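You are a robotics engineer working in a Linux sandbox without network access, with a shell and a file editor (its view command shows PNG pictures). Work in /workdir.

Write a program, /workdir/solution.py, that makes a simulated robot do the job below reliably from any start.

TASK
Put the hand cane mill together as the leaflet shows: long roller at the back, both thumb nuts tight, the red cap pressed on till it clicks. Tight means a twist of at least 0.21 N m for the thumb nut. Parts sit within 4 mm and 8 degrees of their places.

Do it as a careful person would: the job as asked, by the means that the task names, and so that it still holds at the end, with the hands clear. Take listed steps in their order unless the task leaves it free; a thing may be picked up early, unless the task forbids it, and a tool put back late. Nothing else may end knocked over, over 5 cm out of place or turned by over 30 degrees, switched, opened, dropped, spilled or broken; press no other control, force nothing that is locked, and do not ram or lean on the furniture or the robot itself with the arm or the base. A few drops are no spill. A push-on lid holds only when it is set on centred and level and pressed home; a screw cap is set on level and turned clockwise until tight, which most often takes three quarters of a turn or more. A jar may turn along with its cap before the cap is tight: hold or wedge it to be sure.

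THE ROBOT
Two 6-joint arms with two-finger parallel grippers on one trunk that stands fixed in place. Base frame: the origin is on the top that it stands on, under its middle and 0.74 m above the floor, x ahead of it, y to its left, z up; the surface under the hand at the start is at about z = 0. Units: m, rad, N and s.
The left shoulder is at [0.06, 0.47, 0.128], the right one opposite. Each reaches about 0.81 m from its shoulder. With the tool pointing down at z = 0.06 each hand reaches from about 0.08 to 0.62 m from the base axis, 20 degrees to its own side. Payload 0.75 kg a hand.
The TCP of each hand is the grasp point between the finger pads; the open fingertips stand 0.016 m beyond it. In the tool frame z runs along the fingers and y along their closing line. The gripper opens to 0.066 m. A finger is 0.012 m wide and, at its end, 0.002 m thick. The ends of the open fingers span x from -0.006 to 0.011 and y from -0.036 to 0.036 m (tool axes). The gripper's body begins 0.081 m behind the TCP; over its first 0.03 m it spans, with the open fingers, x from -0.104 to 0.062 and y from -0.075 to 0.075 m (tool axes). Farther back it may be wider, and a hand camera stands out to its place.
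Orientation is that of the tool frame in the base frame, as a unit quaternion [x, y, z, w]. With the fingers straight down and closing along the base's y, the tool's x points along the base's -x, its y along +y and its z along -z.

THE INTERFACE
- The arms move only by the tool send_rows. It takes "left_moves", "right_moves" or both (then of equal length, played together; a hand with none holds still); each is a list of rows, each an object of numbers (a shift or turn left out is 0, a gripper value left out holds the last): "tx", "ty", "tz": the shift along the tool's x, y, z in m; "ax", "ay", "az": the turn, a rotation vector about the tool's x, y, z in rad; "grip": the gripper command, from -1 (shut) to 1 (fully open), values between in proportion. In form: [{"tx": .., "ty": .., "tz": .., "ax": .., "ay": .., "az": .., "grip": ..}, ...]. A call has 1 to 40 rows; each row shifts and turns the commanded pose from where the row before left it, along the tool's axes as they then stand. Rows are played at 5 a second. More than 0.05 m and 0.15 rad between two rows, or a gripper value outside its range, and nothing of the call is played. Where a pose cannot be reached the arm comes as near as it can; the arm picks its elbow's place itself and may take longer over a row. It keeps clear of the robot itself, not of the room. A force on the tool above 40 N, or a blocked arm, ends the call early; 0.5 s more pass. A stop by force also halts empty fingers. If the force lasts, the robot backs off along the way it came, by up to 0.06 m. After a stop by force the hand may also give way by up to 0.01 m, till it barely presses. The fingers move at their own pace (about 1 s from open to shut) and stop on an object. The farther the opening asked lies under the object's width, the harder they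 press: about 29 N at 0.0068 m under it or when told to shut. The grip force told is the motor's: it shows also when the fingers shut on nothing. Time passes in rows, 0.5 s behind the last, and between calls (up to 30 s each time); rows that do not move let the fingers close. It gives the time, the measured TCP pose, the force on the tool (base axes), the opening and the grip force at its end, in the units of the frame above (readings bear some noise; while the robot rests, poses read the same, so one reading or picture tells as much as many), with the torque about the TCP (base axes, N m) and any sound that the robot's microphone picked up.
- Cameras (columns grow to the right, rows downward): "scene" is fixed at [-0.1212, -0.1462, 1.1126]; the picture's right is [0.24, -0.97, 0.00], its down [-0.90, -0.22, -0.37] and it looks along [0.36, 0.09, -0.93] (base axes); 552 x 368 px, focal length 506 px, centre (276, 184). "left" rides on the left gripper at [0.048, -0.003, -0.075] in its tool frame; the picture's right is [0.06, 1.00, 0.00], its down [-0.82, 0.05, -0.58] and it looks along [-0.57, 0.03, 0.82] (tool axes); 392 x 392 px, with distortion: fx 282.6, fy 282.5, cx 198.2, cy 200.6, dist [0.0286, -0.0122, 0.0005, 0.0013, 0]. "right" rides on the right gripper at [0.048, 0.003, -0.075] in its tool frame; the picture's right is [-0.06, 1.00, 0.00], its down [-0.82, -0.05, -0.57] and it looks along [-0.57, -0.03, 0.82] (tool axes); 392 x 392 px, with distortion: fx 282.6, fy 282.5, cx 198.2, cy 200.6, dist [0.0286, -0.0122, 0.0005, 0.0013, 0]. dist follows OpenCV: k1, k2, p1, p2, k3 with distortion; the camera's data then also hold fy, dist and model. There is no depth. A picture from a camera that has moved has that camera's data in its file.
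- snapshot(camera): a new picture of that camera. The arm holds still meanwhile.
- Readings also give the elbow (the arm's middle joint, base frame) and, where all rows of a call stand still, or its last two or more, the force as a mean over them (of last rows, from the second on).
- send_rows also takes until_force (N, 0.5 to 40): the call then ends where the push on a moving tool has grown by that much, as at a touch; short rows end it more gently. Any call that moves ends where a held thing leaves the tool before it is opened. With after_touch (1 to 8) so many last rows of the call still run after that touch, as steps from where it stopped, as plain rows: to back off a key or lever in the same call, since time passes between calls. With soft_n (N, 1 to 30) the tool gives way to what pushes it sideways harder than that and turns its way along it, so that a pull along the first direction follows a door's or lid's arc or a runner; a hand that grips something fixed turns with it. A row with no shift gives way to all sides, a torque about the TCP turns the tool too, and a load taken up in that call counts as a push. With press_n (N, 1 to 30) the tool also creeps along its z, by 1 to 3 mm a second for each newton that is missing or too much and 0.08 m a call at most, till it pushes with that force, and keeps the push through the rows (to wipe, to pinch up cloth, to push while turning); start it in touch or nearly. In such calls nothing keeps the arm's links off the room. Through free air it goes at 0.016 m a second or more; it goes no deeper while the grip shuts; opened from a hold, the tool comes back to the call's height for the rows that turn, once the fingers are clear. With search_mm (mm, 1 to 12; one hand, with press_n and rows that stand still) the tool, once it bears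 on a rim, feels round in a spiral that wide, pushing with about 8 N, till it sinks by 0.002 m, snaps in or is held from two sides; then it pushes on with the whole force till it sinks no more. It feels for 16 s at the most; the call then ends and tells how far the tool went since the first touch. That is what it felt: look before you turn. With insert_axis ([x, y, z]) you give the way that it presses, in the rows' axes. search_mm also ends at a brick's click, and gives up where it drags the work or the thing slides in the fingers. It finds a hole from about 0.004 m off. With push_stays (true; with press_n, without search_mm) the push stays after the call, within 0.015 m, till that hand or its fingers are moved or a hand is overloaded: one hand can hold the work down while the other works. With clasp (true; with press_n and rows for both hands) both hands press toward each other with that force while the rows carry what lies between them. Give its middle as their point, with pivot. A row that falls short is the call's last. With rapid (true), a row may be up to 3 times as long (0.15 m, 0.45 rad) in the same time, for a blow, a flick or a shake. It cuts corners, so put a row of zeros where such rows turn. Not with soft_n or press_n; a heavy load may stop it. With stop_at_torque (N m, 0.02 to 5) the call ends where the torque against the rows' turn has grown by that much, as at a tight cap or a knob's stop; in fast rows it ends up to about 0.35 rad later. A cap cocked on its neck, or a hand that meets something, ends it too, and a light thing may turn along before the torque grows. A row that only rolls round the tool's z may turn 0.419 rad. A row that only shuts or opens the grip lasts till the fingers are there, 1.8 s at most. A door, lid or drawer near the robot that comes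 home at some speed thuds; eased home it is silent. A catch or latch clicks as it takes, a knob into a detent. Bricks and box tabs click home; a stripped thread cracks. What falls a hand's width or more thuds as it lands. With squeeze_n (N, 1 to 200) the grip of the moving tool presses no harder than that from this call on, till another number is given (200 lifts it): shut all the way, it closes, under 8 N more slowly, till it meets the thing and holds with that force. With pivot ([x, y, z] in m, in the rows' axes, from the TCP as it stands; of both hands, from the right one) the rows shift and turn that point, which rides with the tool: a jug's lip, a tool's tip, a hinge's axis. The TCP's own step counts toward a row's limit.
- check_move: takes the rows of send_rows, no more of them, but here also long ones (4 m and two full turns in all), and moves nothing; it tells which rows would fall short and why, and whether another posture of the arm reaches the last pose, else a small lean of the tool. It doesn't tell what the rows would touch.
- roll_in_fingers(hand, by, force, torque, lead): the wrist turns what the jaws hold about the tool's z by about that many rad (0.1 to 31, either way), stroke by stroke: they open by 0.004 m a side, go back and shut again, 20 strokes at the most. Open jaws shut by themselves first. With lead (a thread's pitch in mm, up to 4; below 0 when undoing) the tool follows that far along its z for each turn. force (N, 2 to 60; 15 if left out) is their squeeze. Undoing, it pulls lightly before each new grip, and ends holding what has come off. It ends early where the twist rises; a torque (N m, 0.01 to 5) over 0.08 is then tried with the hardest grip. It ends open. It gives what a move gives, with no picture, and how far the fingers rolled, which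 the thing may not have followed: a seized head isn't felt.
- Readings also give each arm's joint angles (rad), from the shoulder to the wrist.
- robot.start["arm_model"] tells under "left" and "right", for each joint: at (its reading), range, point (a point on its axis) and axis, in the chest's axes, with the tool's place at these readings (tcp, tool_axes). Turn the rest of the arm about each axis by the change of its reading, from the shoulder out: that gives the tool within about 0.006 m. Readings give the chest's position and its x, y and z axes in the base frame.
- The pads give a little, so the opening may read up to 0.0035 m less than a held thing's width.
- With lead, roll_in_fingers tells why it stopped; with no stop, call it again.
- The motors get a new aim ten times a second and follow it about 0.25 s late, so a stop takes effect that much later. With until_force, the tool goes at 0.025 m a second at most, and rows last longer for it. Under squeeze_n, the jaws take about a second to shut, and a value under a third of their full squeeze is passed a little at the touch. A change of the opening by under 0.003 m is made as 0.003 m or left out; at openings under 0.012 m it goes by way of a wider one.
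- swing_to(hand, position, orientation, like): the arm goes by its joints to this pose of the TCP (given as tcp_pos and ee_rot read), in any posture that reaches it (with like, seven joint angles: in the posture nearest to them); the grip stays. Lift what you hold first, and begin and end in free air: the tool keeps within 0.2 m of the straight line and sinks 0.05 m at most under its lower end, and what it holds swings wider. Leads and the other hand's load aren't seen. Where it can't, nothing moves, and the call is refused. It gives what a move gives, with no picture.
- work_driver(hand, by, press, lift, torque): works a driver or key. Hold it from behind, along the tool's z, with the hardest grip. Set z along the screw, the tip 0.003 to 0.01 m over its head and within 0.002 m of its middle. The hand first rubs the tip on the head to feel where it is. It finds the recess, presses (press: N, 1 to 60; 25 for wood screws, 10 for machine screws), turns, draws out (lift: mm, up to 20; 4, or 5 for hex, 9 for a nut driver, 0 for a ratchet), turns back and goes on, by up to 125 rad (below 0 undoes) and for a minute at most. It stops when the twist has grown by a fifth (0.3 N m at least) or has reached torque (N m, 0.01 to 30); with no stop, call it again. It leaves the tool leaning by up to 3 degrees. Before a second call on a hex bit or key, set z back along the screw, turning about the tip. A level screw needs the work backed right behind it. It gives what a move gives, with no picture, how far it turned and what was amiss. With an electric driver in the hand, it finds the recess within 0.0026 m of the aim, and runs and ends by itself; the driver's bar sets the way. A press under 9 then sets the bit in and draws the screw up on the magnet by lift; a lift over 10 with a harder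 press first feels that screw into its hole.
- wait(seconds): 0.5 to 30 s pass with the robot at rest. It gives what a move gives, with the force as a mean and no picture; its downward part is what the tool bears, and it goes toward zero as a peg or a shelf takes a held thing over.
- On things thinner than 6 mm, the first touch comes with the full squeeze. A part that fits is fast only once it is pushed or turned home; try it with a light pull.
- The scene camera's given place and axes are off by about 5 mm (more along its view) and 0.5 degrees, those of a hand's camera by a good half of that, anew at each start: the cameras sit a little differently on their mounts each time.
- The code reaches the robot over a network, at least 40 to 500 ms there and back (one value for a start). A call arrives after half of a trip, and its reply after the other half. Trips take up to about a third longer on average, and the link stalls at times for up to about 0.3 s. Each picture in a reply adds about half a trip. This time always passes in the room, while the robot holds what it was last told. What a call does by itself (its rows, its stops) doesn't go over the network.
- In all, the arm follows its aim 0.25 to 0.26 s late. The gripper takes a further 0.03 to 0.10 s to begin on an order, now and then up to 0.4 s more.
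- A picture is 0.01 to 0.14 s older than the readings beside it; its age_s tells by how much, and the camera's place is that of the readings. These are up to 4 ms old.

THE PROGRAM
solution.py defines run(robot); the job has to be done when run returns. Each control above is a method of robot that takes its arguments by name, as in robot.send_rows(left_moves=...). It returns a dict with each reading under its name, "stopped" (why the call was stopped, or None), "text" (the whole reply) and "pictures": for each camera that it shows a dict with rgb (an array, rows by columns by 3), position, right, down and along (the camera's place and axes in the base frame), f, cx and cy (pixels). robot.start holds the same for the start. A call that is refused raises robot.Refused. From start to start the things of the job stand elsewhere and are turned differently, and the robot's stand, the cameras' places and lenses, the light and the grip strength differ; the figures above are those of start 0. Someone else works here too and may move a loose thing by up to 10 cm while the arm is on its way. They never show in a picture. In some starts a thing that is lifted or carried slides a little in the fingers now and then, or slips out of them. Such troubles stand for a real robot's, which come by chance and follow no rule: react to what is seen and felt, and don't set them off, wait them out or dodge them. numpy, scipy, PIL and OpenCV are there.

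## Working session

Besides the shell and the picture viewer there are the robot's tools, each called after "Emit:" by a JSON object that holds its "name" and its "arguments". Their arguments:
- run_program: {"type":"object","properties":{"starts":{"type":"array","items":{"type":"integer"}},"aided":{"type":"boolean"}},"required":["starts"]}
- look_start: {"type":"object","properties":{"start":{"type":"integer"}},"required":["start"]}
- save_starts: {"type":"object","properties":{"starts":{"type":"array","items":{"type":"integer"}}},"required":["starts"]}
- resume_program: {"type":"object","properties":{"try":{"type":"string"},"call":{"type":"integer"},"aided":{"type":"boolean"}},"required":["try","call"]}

Start 0 reads:
time_s: 0.0
left_tcp_pos: [0.2878, 0.0212, 0.2193]
left_ee_rot: [0.001, 1.0, 0.007, -0.003]
left_contact_force: [0.3, -0.1, 1.4]
left_torque: [-0.01, -0.01, -0.02]
left_grip_width: 0.0659
left_grip_force: 0.1
left_joint angles: [1.101, 0.588, 0.0, 0.731, 0.0, 1.838, 1.098]
left_elbow: [0.1581, 0.277, 0.3449]
right_tcp_pos: [0.385, -0.277, 0.2209]
right_ee_rot: [-0.002, 1.0, -0.004, -0.006]
right_contact_force: [0.3, 0.1, 1.0]
right_torque: [0.02, -0.04, 0.0]
right_grip_width: 0.0659
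right_grip_force: 0.0
right_joint angles: [0.536, 0.072, 0.0, 1.508, 0.0, 1.578, 0.532]
right_elbow: [0.1299, -0.4291, 0.423]
chest position: [-0.0001, -0.0001, 0.1282]
chest axes: [[1.0, 0.0004, 0.0], [-0.0004, 1.0, 0.0], [0.0, 0.0, 1.0]]
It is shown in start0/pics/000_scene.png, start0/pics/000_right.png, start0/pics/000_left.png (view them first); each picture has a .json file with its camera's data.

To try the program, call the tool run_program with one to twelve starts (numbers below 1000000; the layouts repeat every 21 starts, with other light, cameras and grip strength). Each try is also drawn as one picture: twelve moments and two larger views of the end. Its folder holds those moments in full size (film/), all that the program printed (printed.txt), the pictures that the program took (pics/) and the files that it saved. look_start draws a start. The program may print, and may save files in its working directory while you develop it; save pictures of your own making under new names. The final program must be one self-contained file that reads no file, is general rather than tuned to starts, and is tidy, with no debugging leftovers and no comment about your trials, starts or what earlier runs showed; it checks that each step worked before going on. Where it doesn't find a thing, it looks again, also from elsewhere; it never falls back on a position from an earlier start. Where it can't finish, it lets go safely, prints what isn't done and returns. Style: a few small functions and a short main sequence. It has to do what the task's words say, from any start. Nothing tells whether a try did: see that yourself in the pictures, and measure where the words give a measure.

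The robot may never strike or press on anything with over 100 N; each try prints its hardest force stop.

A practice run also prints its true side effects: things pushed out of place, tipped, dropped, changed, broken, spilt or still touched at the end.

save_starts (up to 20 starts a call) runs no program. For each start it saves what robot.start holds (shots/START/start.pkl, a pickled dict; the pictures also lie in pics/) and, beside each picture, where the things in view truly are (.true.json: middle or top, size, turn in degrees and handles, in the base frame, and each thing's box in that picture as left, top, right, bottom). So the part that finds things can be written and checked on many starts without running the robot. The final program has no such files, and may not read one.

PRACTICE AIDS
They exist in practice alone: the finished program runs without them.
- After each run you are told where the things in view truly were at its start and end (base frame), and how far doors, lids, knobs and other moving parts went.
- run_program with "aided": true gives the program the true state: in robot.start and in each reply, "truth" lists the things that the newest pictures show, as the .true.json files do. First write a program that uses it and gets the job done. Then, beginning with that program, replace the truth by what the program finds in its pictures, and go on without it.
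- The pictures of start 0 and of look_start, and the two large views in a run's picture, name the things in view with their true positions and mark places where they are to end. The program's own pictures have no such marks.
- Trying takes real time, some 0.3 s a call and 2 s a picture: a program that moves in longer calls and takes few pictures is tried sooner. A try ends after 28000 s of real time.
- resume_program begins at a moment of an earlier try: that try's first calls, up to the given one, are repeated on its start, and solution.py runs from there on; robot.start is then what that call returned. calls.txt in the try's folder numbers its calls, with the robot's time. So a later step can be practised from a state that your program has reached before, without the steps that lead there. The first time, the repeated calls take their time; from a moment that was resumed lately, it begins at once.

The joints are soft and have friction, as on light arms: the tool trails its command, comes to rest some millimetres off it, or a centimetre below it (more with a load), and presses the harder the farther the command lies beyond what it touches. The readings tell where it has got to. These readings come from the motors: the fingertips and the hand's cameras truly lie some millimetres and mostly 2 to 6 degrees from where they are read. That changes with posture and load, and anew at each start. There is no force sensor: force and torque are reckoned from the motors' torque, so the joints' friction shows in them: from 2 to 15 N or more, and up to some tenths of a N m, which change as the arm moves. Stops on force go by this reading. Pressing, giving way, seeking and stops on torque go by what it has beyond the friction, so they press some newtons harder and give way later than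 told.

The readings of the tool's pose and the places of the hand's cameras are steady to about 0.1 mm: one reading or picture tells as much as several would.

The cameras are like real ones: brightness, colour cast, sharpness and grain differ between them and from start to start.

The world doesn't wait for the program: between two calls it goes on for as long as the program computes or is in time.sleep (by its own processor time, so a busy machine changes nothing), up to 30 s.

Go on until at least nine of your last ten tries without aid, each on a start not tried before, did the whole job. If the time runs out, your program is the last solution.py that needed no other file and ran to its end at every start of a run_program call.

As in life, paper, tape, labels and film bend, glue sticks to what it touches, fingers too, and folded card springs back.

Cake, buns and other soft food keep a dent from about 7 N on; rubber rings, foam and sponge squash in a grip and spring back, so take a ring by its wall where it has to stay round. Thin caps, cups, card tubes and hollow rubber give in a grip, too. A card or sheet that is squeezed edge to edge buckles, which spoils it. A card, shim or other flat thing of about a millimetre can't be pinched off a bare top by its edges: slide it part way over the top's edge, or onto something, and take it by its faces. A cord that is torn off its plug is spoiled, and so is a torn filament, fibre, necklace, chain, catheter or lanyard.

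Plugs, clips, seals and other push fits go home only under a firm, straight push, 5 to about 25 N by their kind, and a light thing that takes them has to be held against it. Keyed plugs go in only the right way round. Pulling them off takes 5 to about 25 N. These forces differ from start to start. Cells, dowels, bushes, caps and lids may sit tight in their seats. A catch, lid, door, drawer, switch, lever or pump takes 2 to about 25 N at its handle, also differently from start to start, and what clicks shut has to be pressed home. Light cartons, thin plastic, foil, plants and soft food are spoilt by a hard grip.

```bash
cd /workdir; ls -laR . | head -60; cat start0/pics/*.json; nproc; free -g
```

```text
.:
total 16
drwxr-xr-x  4 agent agent 4096 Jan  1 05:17 .
drwxr-xr-x 22 root  root  4096 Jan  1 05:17 ..
drwxr-xr-x  2 agent agent 4096 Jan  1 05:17 pics
drwxr-xr-x  3 agent agent 4096 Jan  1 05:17 start0

./pics:
total 8
drwxr-xr-x 2 agent agent 4096 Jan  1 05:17 .
drwxr-xr-x 4 agent agent 4096 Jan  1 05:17 ..

./start0:
total 12
drwxr-xr-x 3 agent agent 4096 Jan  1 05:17 .
drwxr-xr-x 4 agent agent 4096 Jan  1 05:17 ..
drwxr-xr-x 2 agent agent 4096 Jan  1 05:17 pics

./start0/pics:
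total 796
drwxr-xr-x 2 agent agent   4096 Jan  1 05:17 .
drwxr-xr-x 3 agent agent   4096 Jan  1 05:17 ..
-rw-r--r-- 1 agent agent    274 Jan  1  1970 000_left.json
-rw-r--r-- 1 agent agent 180299 Jan  1  1970 000_left.png
-rw-r--r-- 1 agent agent    278 Jan  1  1970 000_right.json
-rw-r--r-- 1 agent agent 230366 Jan  1  1970 000_right.png
-rw-r--r-- 1 agent agent    198 Jan  1  1970 000_scene.json
-rw-r--r-- 1 agent agent 374483 Jan  1  1970 000_scene.png
{"position": [0.2409, 0.0171, 0.295], "right": [-0.0566, 0.9983, 0.0142], "down": [0.821, 0.0384, 0.5697], "along": [0.5681, 0.0439, -0.8218], "f": 282.6, "cx": 198.2, "cy": 200.6, "fy": 282.5, "dist": [0.0286, -0.0122, 0.0005, 0.0013, 0], "model": "radial", "age_s": 0.129}{"position": [0.337, -0.2735, 0.2967], "right": [0.0571, 0.9983, -0.0098], "down": [0.8242, -0.0417, 0.5647], "along": [0.5633, -0.0403, -0.8252], "f": 282.6, "cx": 198.2, "cy": 200.6, "fy": 282.5, "dist": [0.0286, -0.0122, 0.0005, 0.0013, 0], "model": "radial", "age_s": 0.116}{"position": [-0.1212, -0.1462, 1.1126], "right": [0.2361, -0.9717, 0.0], "down": [-0.9016, -0.2191, -0.373], "along": [0.3625, 0.0881, -0.9278], "f": 505.5, "cx": 276.0, "cy": 184.0, "age_s": 0.13}2
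               total        used        free      shared  buff/cache   available
Mem:               3           0           3           0           0           3
Swap:              0           0           0
```

View /workdir/start0/pics/000_scene.png

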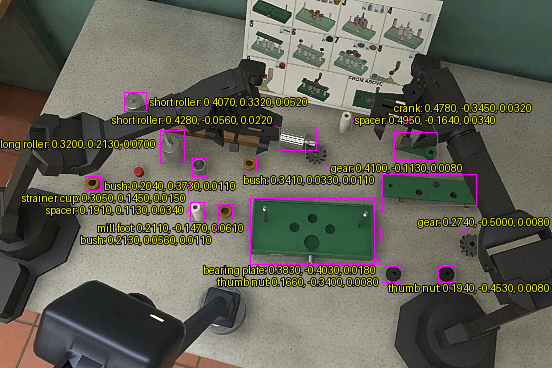

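View /workdir/start0/pics/000_right.png

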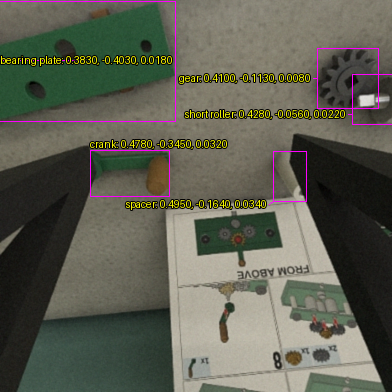

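View /workdir/start0/pics/000_left.png

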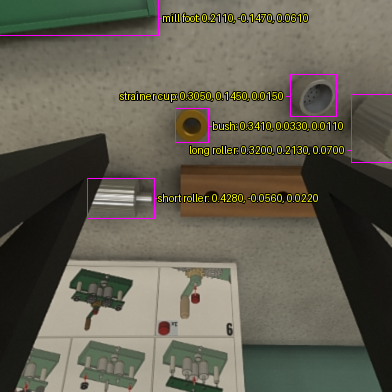

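Emit:
{"name": "save_starts", "arguments": {"starts": [0,1,2,3,4,5,6,7,8,9,10,11,12,13,14,15,16,17,18,19]}}

```text
shots/0: start.pkl, pics/000_scene.true.json, pics/000_right.true.json, pics/000_left.true.json
shots/1: start.pkl, pics/000_scene.true.json, pics/000_right.true.json, pics/000_left.true.json
shots/2: start.pkl, pics/000_scene.true.json, pics/000_right.true.json, pics/000_left.true.json
shots/3: start.pkl, pics/000_scene.true.json, pics/000_right.true.json, pics/000_left.true.json
shots/4: start.pkl, pics/000_scene.true.json, pics/000_right.true.json, pics/000_left.true.json
shots/5: start.pkl, pics/000_scene.true.json, pics/000_right.true.json, pics/000_left.true.json
shots/6: start.pkl, pics/000_scene.true.json, pics/000_right.true.json, pics/000_left.true.json
shots/7: start.pkl, pics/000_scene.true.json, pics/000_right.true.json, pics/000_left.true.json
shots/8: start.pkl, pics/000_scene.true.json, pics/000_right.true.json, pics/000_left.true.json
shots/9: start.pkl, pics/000_scene.true.json, pics/000_right.true.json, pics/000_left.true.json
shots/10: start.pkl, pics/000_scene.true.json, pics/000_right.true.json, pics/000_left.true.json
shots/11: start.pkl, pics/000_scene.true.json, pics/000_right.true.json, pics/000_left.true.json
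shots/12: start.pkl, pics/000_scene.true.json, pics/000_right.true.json, pics/000_left.true.json
shots/13: start.pkl, pics/000_scene.true.json, pics/000_right.true.json, pics/000_left.true.json
shots/14: start.pkl, pics/000_scene.true.json, pics/000_right.true.json, pics/000_left.true.json
shots/15: start.pkl, pics/000_scene.true.json, pics/000_right.true.json, pics/000_left.true.json
shots/16: start.pkl, pics/000_scene.true.json, pics/000_right.true.json, pics/000_left.true.json
shots/17: start.pkl, pics/000_scene.true.json, pics/000_right.true.json, pics/000_left.true.json
shots/18: start.pkl, pics/000_scene.true.json, pics/000_right.true.json, pics/000_left.true.json
shots/19: start.pkl, pics/000_scene.true.json, pics/000_right.true.json, pics/000_left.true.json
```

```bash
cd /workdir; ls -R shots | head -40; ls pics | head; python3 -c "
import sys; print(sys.version)
import numpy, scipy, cv2, PIL; print(numpy.__version__, scipy.__version__, cv2.__version__, PIL.__version__)"; pip list 2>/dev/null; which gcc g++ cc
```

```text
shots:
0
1
10
11
12
13
14
15
16
17
18
19
2
3
4
5
6
7
8
9

shots/0:
pics
start.pkl

shots/0/pics:
000_left.json
000_left.png
000_left.true.json
000_right.json
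000_right.png
000_right.true.json
000_scene.json
000_scene.png
000_scene.true.json

shots/1:
pics
start.pkl
3.13.15 (main, Aug  5 2026, 12:25:43) [GCC 15.3.0]
2.3.5 1.16.1 4.12.0 12.3.0which: no gcc in (/usr/local/sbin:/usr/local/bin:/usr/sbin:/usr/bin:/sbin:/bin)
which: no g++ in (/usr/local/sbin:/usr/local/bin:/usr/sbin:/usr/bin:/sbin:/bin)
which: no cc in (/usr/local/sbin:/usr/local/bin:/usr/sbin:/usr/bin:/sbin:/bin)
```

```bash
cd /workdir; cat shots/0/pics/000_scene.true.json | python3 -c "
import json,sys
d=json.load(sys.stdin)
print(type(d))
for x in (d if isinstance(d,list) else d.items()): print(x)"; python3 -c "
import pickle
d=pickle.load(open('shots/0/start.pkl','rb'))
for k,v in d.items():
    if k=='pictures':
        for c,p in v.items(): print(c,{a:(b if a!='rgb' else b.shape) for a,b in p.items()})
    else: print(k,':',v)
"; python3 - <<'E'
import cv2
im=cv2.imread('shots/0/pics/000_scene.png')
cv2.imwrite('/tmp/a.png',cv2.resize(im,None,fx=3,fy=3,interpolation=cv2.INTER_CUBIC))
E
```

```text
<class 'dict'>
('time_s', 0.0)
('things', [{'name': 'mill foot', 'centre': [0.211, -0.147, 0.061], 'size': [0.27, 0.138, 0.121], 'yaw': -79.0, 'tilt': 0, 'foot_top_z': [0.0, 0.121], 'box': [250, 198, 374, 264]}, {'name': 'bush', 'centre': [0.204, 0.373, 0.011], 'size': [0.032, 0.032, 0.022], 'yaw': -154.0, 'tilt': 0, 'foot_top_z': [0.0, 0.023], 'box': [85, 176, 100, 190]}, {'name': 'long roller', 'centre': [0.32, 0.213, 0.07], 'size': [0.044, 0.044, 0.139], 'yaw': -108.0, 'tilt': 0, 'foot_top_z': [0.0, 0.14], 'box': [160, 130, 184, 163]}, {'name': 'bush', 'centre': [0.341, 0.033, 0.011], 'size': [0.032, 0.032, 0.022], 'yaw': -166.0, 'tilt': 0, 'foot_top_z': [0.0, 0.023], 'box': [243, 157, 256, 171]}, {'name': 'short roller', 'centre': [0.407, 0.332, 0.052], 'size':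 [0.044, 0.044, 0.104], 'yaw': -135.0, 'tilt': 0, 'foot_top_z': [0.0, 0.104], 'box': [124, 92, 146, 111]}, {'name': 'gear', 'centre': [0.41, -0.113, 0.008], 'size': [0.052, 0.052, 0.015], 'yaw': -144.0, 'tilt': 0, 'foot_top_z': [0.0, 0.015], 'box': [305, 143, 327, 165]}, {'name': 'bush', 'centre': [0.213, 0.056, 0.011], 'size': [0.032, 0.032, 0.022], 'yaw': -115.0, 'tilt': 0, 'foot_top_z': [0.0, 0.023], 'box': [218, 204, 232, 219]}, {'name': 'short roller', 'centre': [0.428, -0.056, 0.022], 'size': [0.044, 0.044, 0.104], 'yaw': 0.0, 'tilt': 90, 'foot_top_z': [-0.009, 0.052], 'box': [279, 127, 316, 150]}, {'name': 'gear', 'centre': [0.274, -0.5, 0.008], 'size': [0.052, 0.052, 0.015], 'yaw': 49.0, 'tilt': 0, 'foot_top_z': [0.0, 0.015], 'box': [459, 233, 477, 257]}, {'name': 'spacer', 'centre': [0.191, 0.113, 0.034], 'size': [0.022, 0.022, 0.069], 'yaw': 53.0, 'tilt': 0, 'foot_top_z': [0.0, 0.069], 'box': [190, 202, 204, 221]}, {'name': 'spacer', 'centre': [0.495, -0.164, 0.034], 'size': [0.022, 0.022, 0.069], 'yaw': -107.0, 'tilt': 0, 'foot_top_z': [0.0, 0.069], 'box': [339, 111, 351, 133]}, {'name': 'strainer cup', 'centre': [0.305, 0.145, 0.015], 'size': [0.032, 0.032, 0.03], 'yaw': 32.0, 'tilt': 0, 'foot_top_z': [0.0, 0.03], 'box': [192, 158, 207, 176]}, {'name': 'bearing plate', 'centre': [0.383, -0.403, 0.018], 'size': [0.246, 0.054, 0.008], 'yaw': -81.0, 'tilt': 0, 'foot_top_z': [0.014, 0.022], 'box': [382, 174, 476, 205]}, {'name': 'crank', 'centre': [0.478, -0.345, 0.032], 'size': [0.101, 0.028, 0.063], 'yaw': 88.0, 'tilt': 0, 'foot_top_z': [0.0, 0.063], 'box': [394, 132, 437, 160]}, {'name': 'thumb nut', 'centre': [0.166, -0.34, 0.008], 'size': [0.032, 0.032, 0.016], 'yaw': 121.0, 'tilt': 0, 'foot_top_z': [0.0, 0.016], 'box': [385, 266, 401, 282]}, {'name': 'thumb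 nut', 'centre': [0.194, -0.453, 0.008], 'size': [0.032, 0.032, 0.016], 'yaw': 106.0, 'tilt': 0, 'foot_top_z': [0.0, 0.016], 'box': [438, 266, 455, 282]}])
stopped : None
text : time_s: 0.0
left_tcp_pos: [0.2878, 0.0212, 0.2193]
left_ee_rot: [0.001, 1.0, 0.007, -0.003]
left_contact_force: [0.3, -0.1, 1.4]
left_torque: [-0.01, -0.01, -0.02]
left_grip_width: 0.0659
left_grip_force: 0.1
left_joint angles: [1.101, 0.588, 0.0, 0.731, 0.0, 1.838, 1.098]
left_elbow: [0.1581, 0.277, 0.3449]
right_tcp_pos: [0.385, -0.277, 0.2209]
right_ee_rot: [-0.002, 1.0, -0.004, -0.006]
right_contact_force: [0.3, 0.1, 1.0]
right_torque: [0.02, -0.04, 0.0]
right_grip_width: 0.0659
right_grip_force: 0.0
right_joint angles: [0.536, 0.072, 0.0, 1.508, 0.0, 1.578, 0.532]
right_elbow: [0.1299, -0.4291, 0.423]
chest position: [-0.0001, -0.0001, 0.1282]
chest axes: [[1.0, 0.0004, 0.0], [-0.0004, 1.0, 0.0], [0.0, 0.0, 1.0]]
time_s : 0.0
left_tcp_pos : [0.2878, 0.0212, 0.2193]
left_ee_rot : [0.001, 1.0, 0.007, -0.003]
left_contact_force : [0.3, -0.1, 1.4]
left_torque : [-0.01, -0.01, -0.02]
left_grip_width : 0.0659
left_grip_force : 0.1
left_joint angles : [1.101, 0.588, 0.0, 0.731, 0.0, 1.838, 1.098]
left_elbow : [0.1581, 0.277, 0.3449]
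right_tcp_pos : [0.385, -0.277, 0.2209]
right_ee_rot : [-0.002, 1.0, -0.004, -0.006]
right_contact_force : [0.3, 0.1, 1.0]
right_torque : [0.02, -0.04, 0.0]
right_grip_width : 0.0659
right_grip_force : 0.0
right_joint angles : [0.536, 0.072, 0.0, 1.508, 0.0, 1.578, 0.532]
right_elbow : [0.1299, -0.4291, 0.423]
chest position : [-0.0001, -0.0001, 0.1282]
chest axes : [[1.0, 0.0004, 0.0], [-0.0004, 1.0, 0.0], [0.0, 0.0, 1.0]]
scene {'position': array([-0.1212, -0.1462,  1.1126]), 'right': array([ 0.2361, -0.9717,  0.    ]), 'down': array([-0.9016, -0.2191, -0.373 ]), 'along': array([ 0.3625,  0.0881, -0.9278]), 'f': 505.5, 'cx': 276.0, 'cy': 184.0, 'age_s': 0.13, 'rgb': (368, 552, 3)}
right {'position': array([ 0.337 , -0.2735,  0.2967]), 'right': array([ 0.0571,  0.9983, -0.0098]), 'down': array([ 0.8242, -0.0417,  0.5647]), 'along': array([ 0.5633, -0.0403, -0.8252]), 'f': 282.6, 'cx': 198.2, 'cy': 200.6, 'fy': 282.5, 'dist': array([ 0.0286, -0.0122,  0.0005,  0.0013,  0.    ]), 'model': 'radial', 'age_s': 0.116, 'rgb': (392, 392, 3)}
left {'position': array([0.2409, 0.0171, 0.295 ]), 'right': array([-0.0566,  0.9983,  0.0142]), 'down': array([0.821 , 0.0384, 0.5697]), 'along': array([ 0.5681,  0.0439, -0.8218]), 'f': 282.6, 'cx': 198.2, 'cy': 200.6, 'fy': 282.5, 'dist': array([ 0.0286, -0.0122,  0.0005,  0.0013,  0.    ]), 'model': 'radial', 'age_s': 0.129, 'rgb': (392, 392, 3)}
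arm_model : {'left': {'at': [1.10113, 0.58853, 0.0, 0.73129, 0.00035, 1.83836, 1.09764], 'range': [[-3.05433, 3.05433], [-1.81514, 1.22173], [0.0, 0.0], [0.03491, 3.10669], [-3.05433, 3.05433], [-1.8326, 2.19911], [-3.05433, 3.05433]], 'point': [[0.06, 0.47, -0.048], [0.06, 0.47, 0.0], [0.06, 0.47, 0.0], [0.1578, 0.2773, 0.2165], [0.2455, 0.1046, 0.2662], [0.2893, 0.0182, 0.291], [0.2885, 0.0197, 0.1863]], 'axis': [[0.0, 0.0, -1.0], [0.8917, 0.4526, 0.0], [0.0, 0.0, 0.0], [0.8917, 0.4526, 0.0], [-0.4384, 0.8638, -0.2484], [0.8918, 0.4525, -0.0003], [0.0078, -0.0147, 0.9999]], 'slides': [False, False, False, False, False, False, False], 'tcp': [0.2878, 0.0211, 0.0913], 'tool_axes': [[-1.0, 0.0028, 0.007], [0.0029, 0.9999, 0.0147], [-0.007, 0.0147, -0.9999]]}, 'right': {'at': [0.53651, 0.07138, 0.0, 1.50762, -0.00035, 1.57848, 0.53302], 'range': [[-3.05433, 3.05433], [-1.81514, 1.22173], [0.0, 0.0], [0.03491, 3.10669], [-3.05433, 3.05433], [-1.8326, 2.19911], [-3.05433, 3.05433]], 'point': [[0.06, -0.47, -0.048], [0.06, -0.47, 0.0], [0.06, -0.47, 0.0], [0.1294, -0.4287, 0.295], [0.3013, -0.3265, 0.2934], [0.3873, -0.2754, 0.2926], [0.3859, -0.2763, 0.1879]], 'axis': [[0.0, 0.0, 1.0], [-0.5111, 0.8595, 0.0], [0.0, 0.0, 0.0], [-0.5111, 0.8595, 0.0], [0.8595, 0.5111, -0.0081], [-0.5111, 0.8595, -0.0004], [-0.0134, -0.0084, -0.9999]], 'slides': [False, False, False, False, False, False, False], 'tcp': [0.3847, -0.2771, 0.0929], 'tool_axes': [[-0.9999, -0.0026, 0.0126], [-0.0027, 1.0, -0.0084], [-0.0126, -0.0084, -0.9999]]}}
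```

View /tmp/a.png

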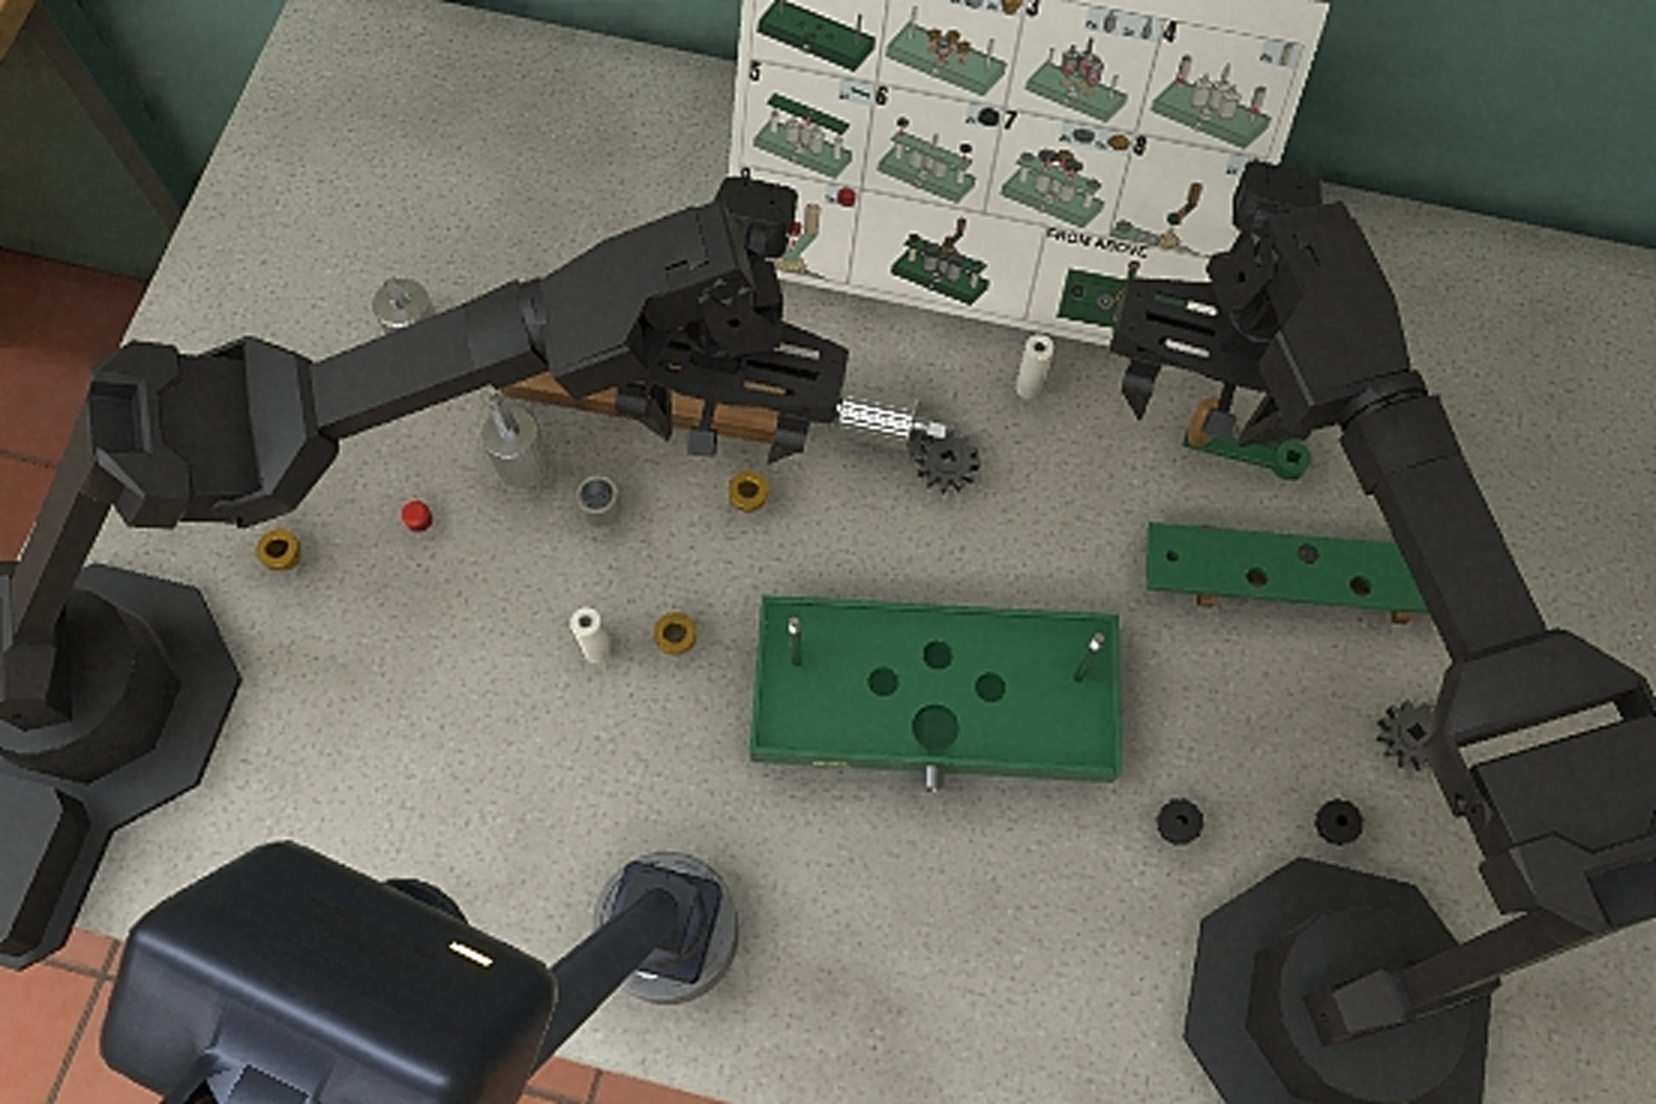

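```bash
cd /workdir; python3 - <<'E'
import cv2, numpy as np
for k in range(4):
    ims=[]
    for s in range(k*6,min(20,k*6+6)):
        im=cv2.imread(f'shots/{s}/pics/000_scene.png')
        im=cv2.resize(im,None,fx=1.5,fy=1.5,interpolation=cv2.INTER_CUBIC)
        cv2.putText(im,str(s),(10,30),0,1,(0,255,255),2)
        ims.append(im)
    while len(ims)<6: ims.append(ims[0]*0)
    cv2.imwrite(f'/tmp/m{k}.png',np.vstack([np.hstack(ims[i:i+2]) for i in (0,2,4)]))
E
```

```text
(no output)
```

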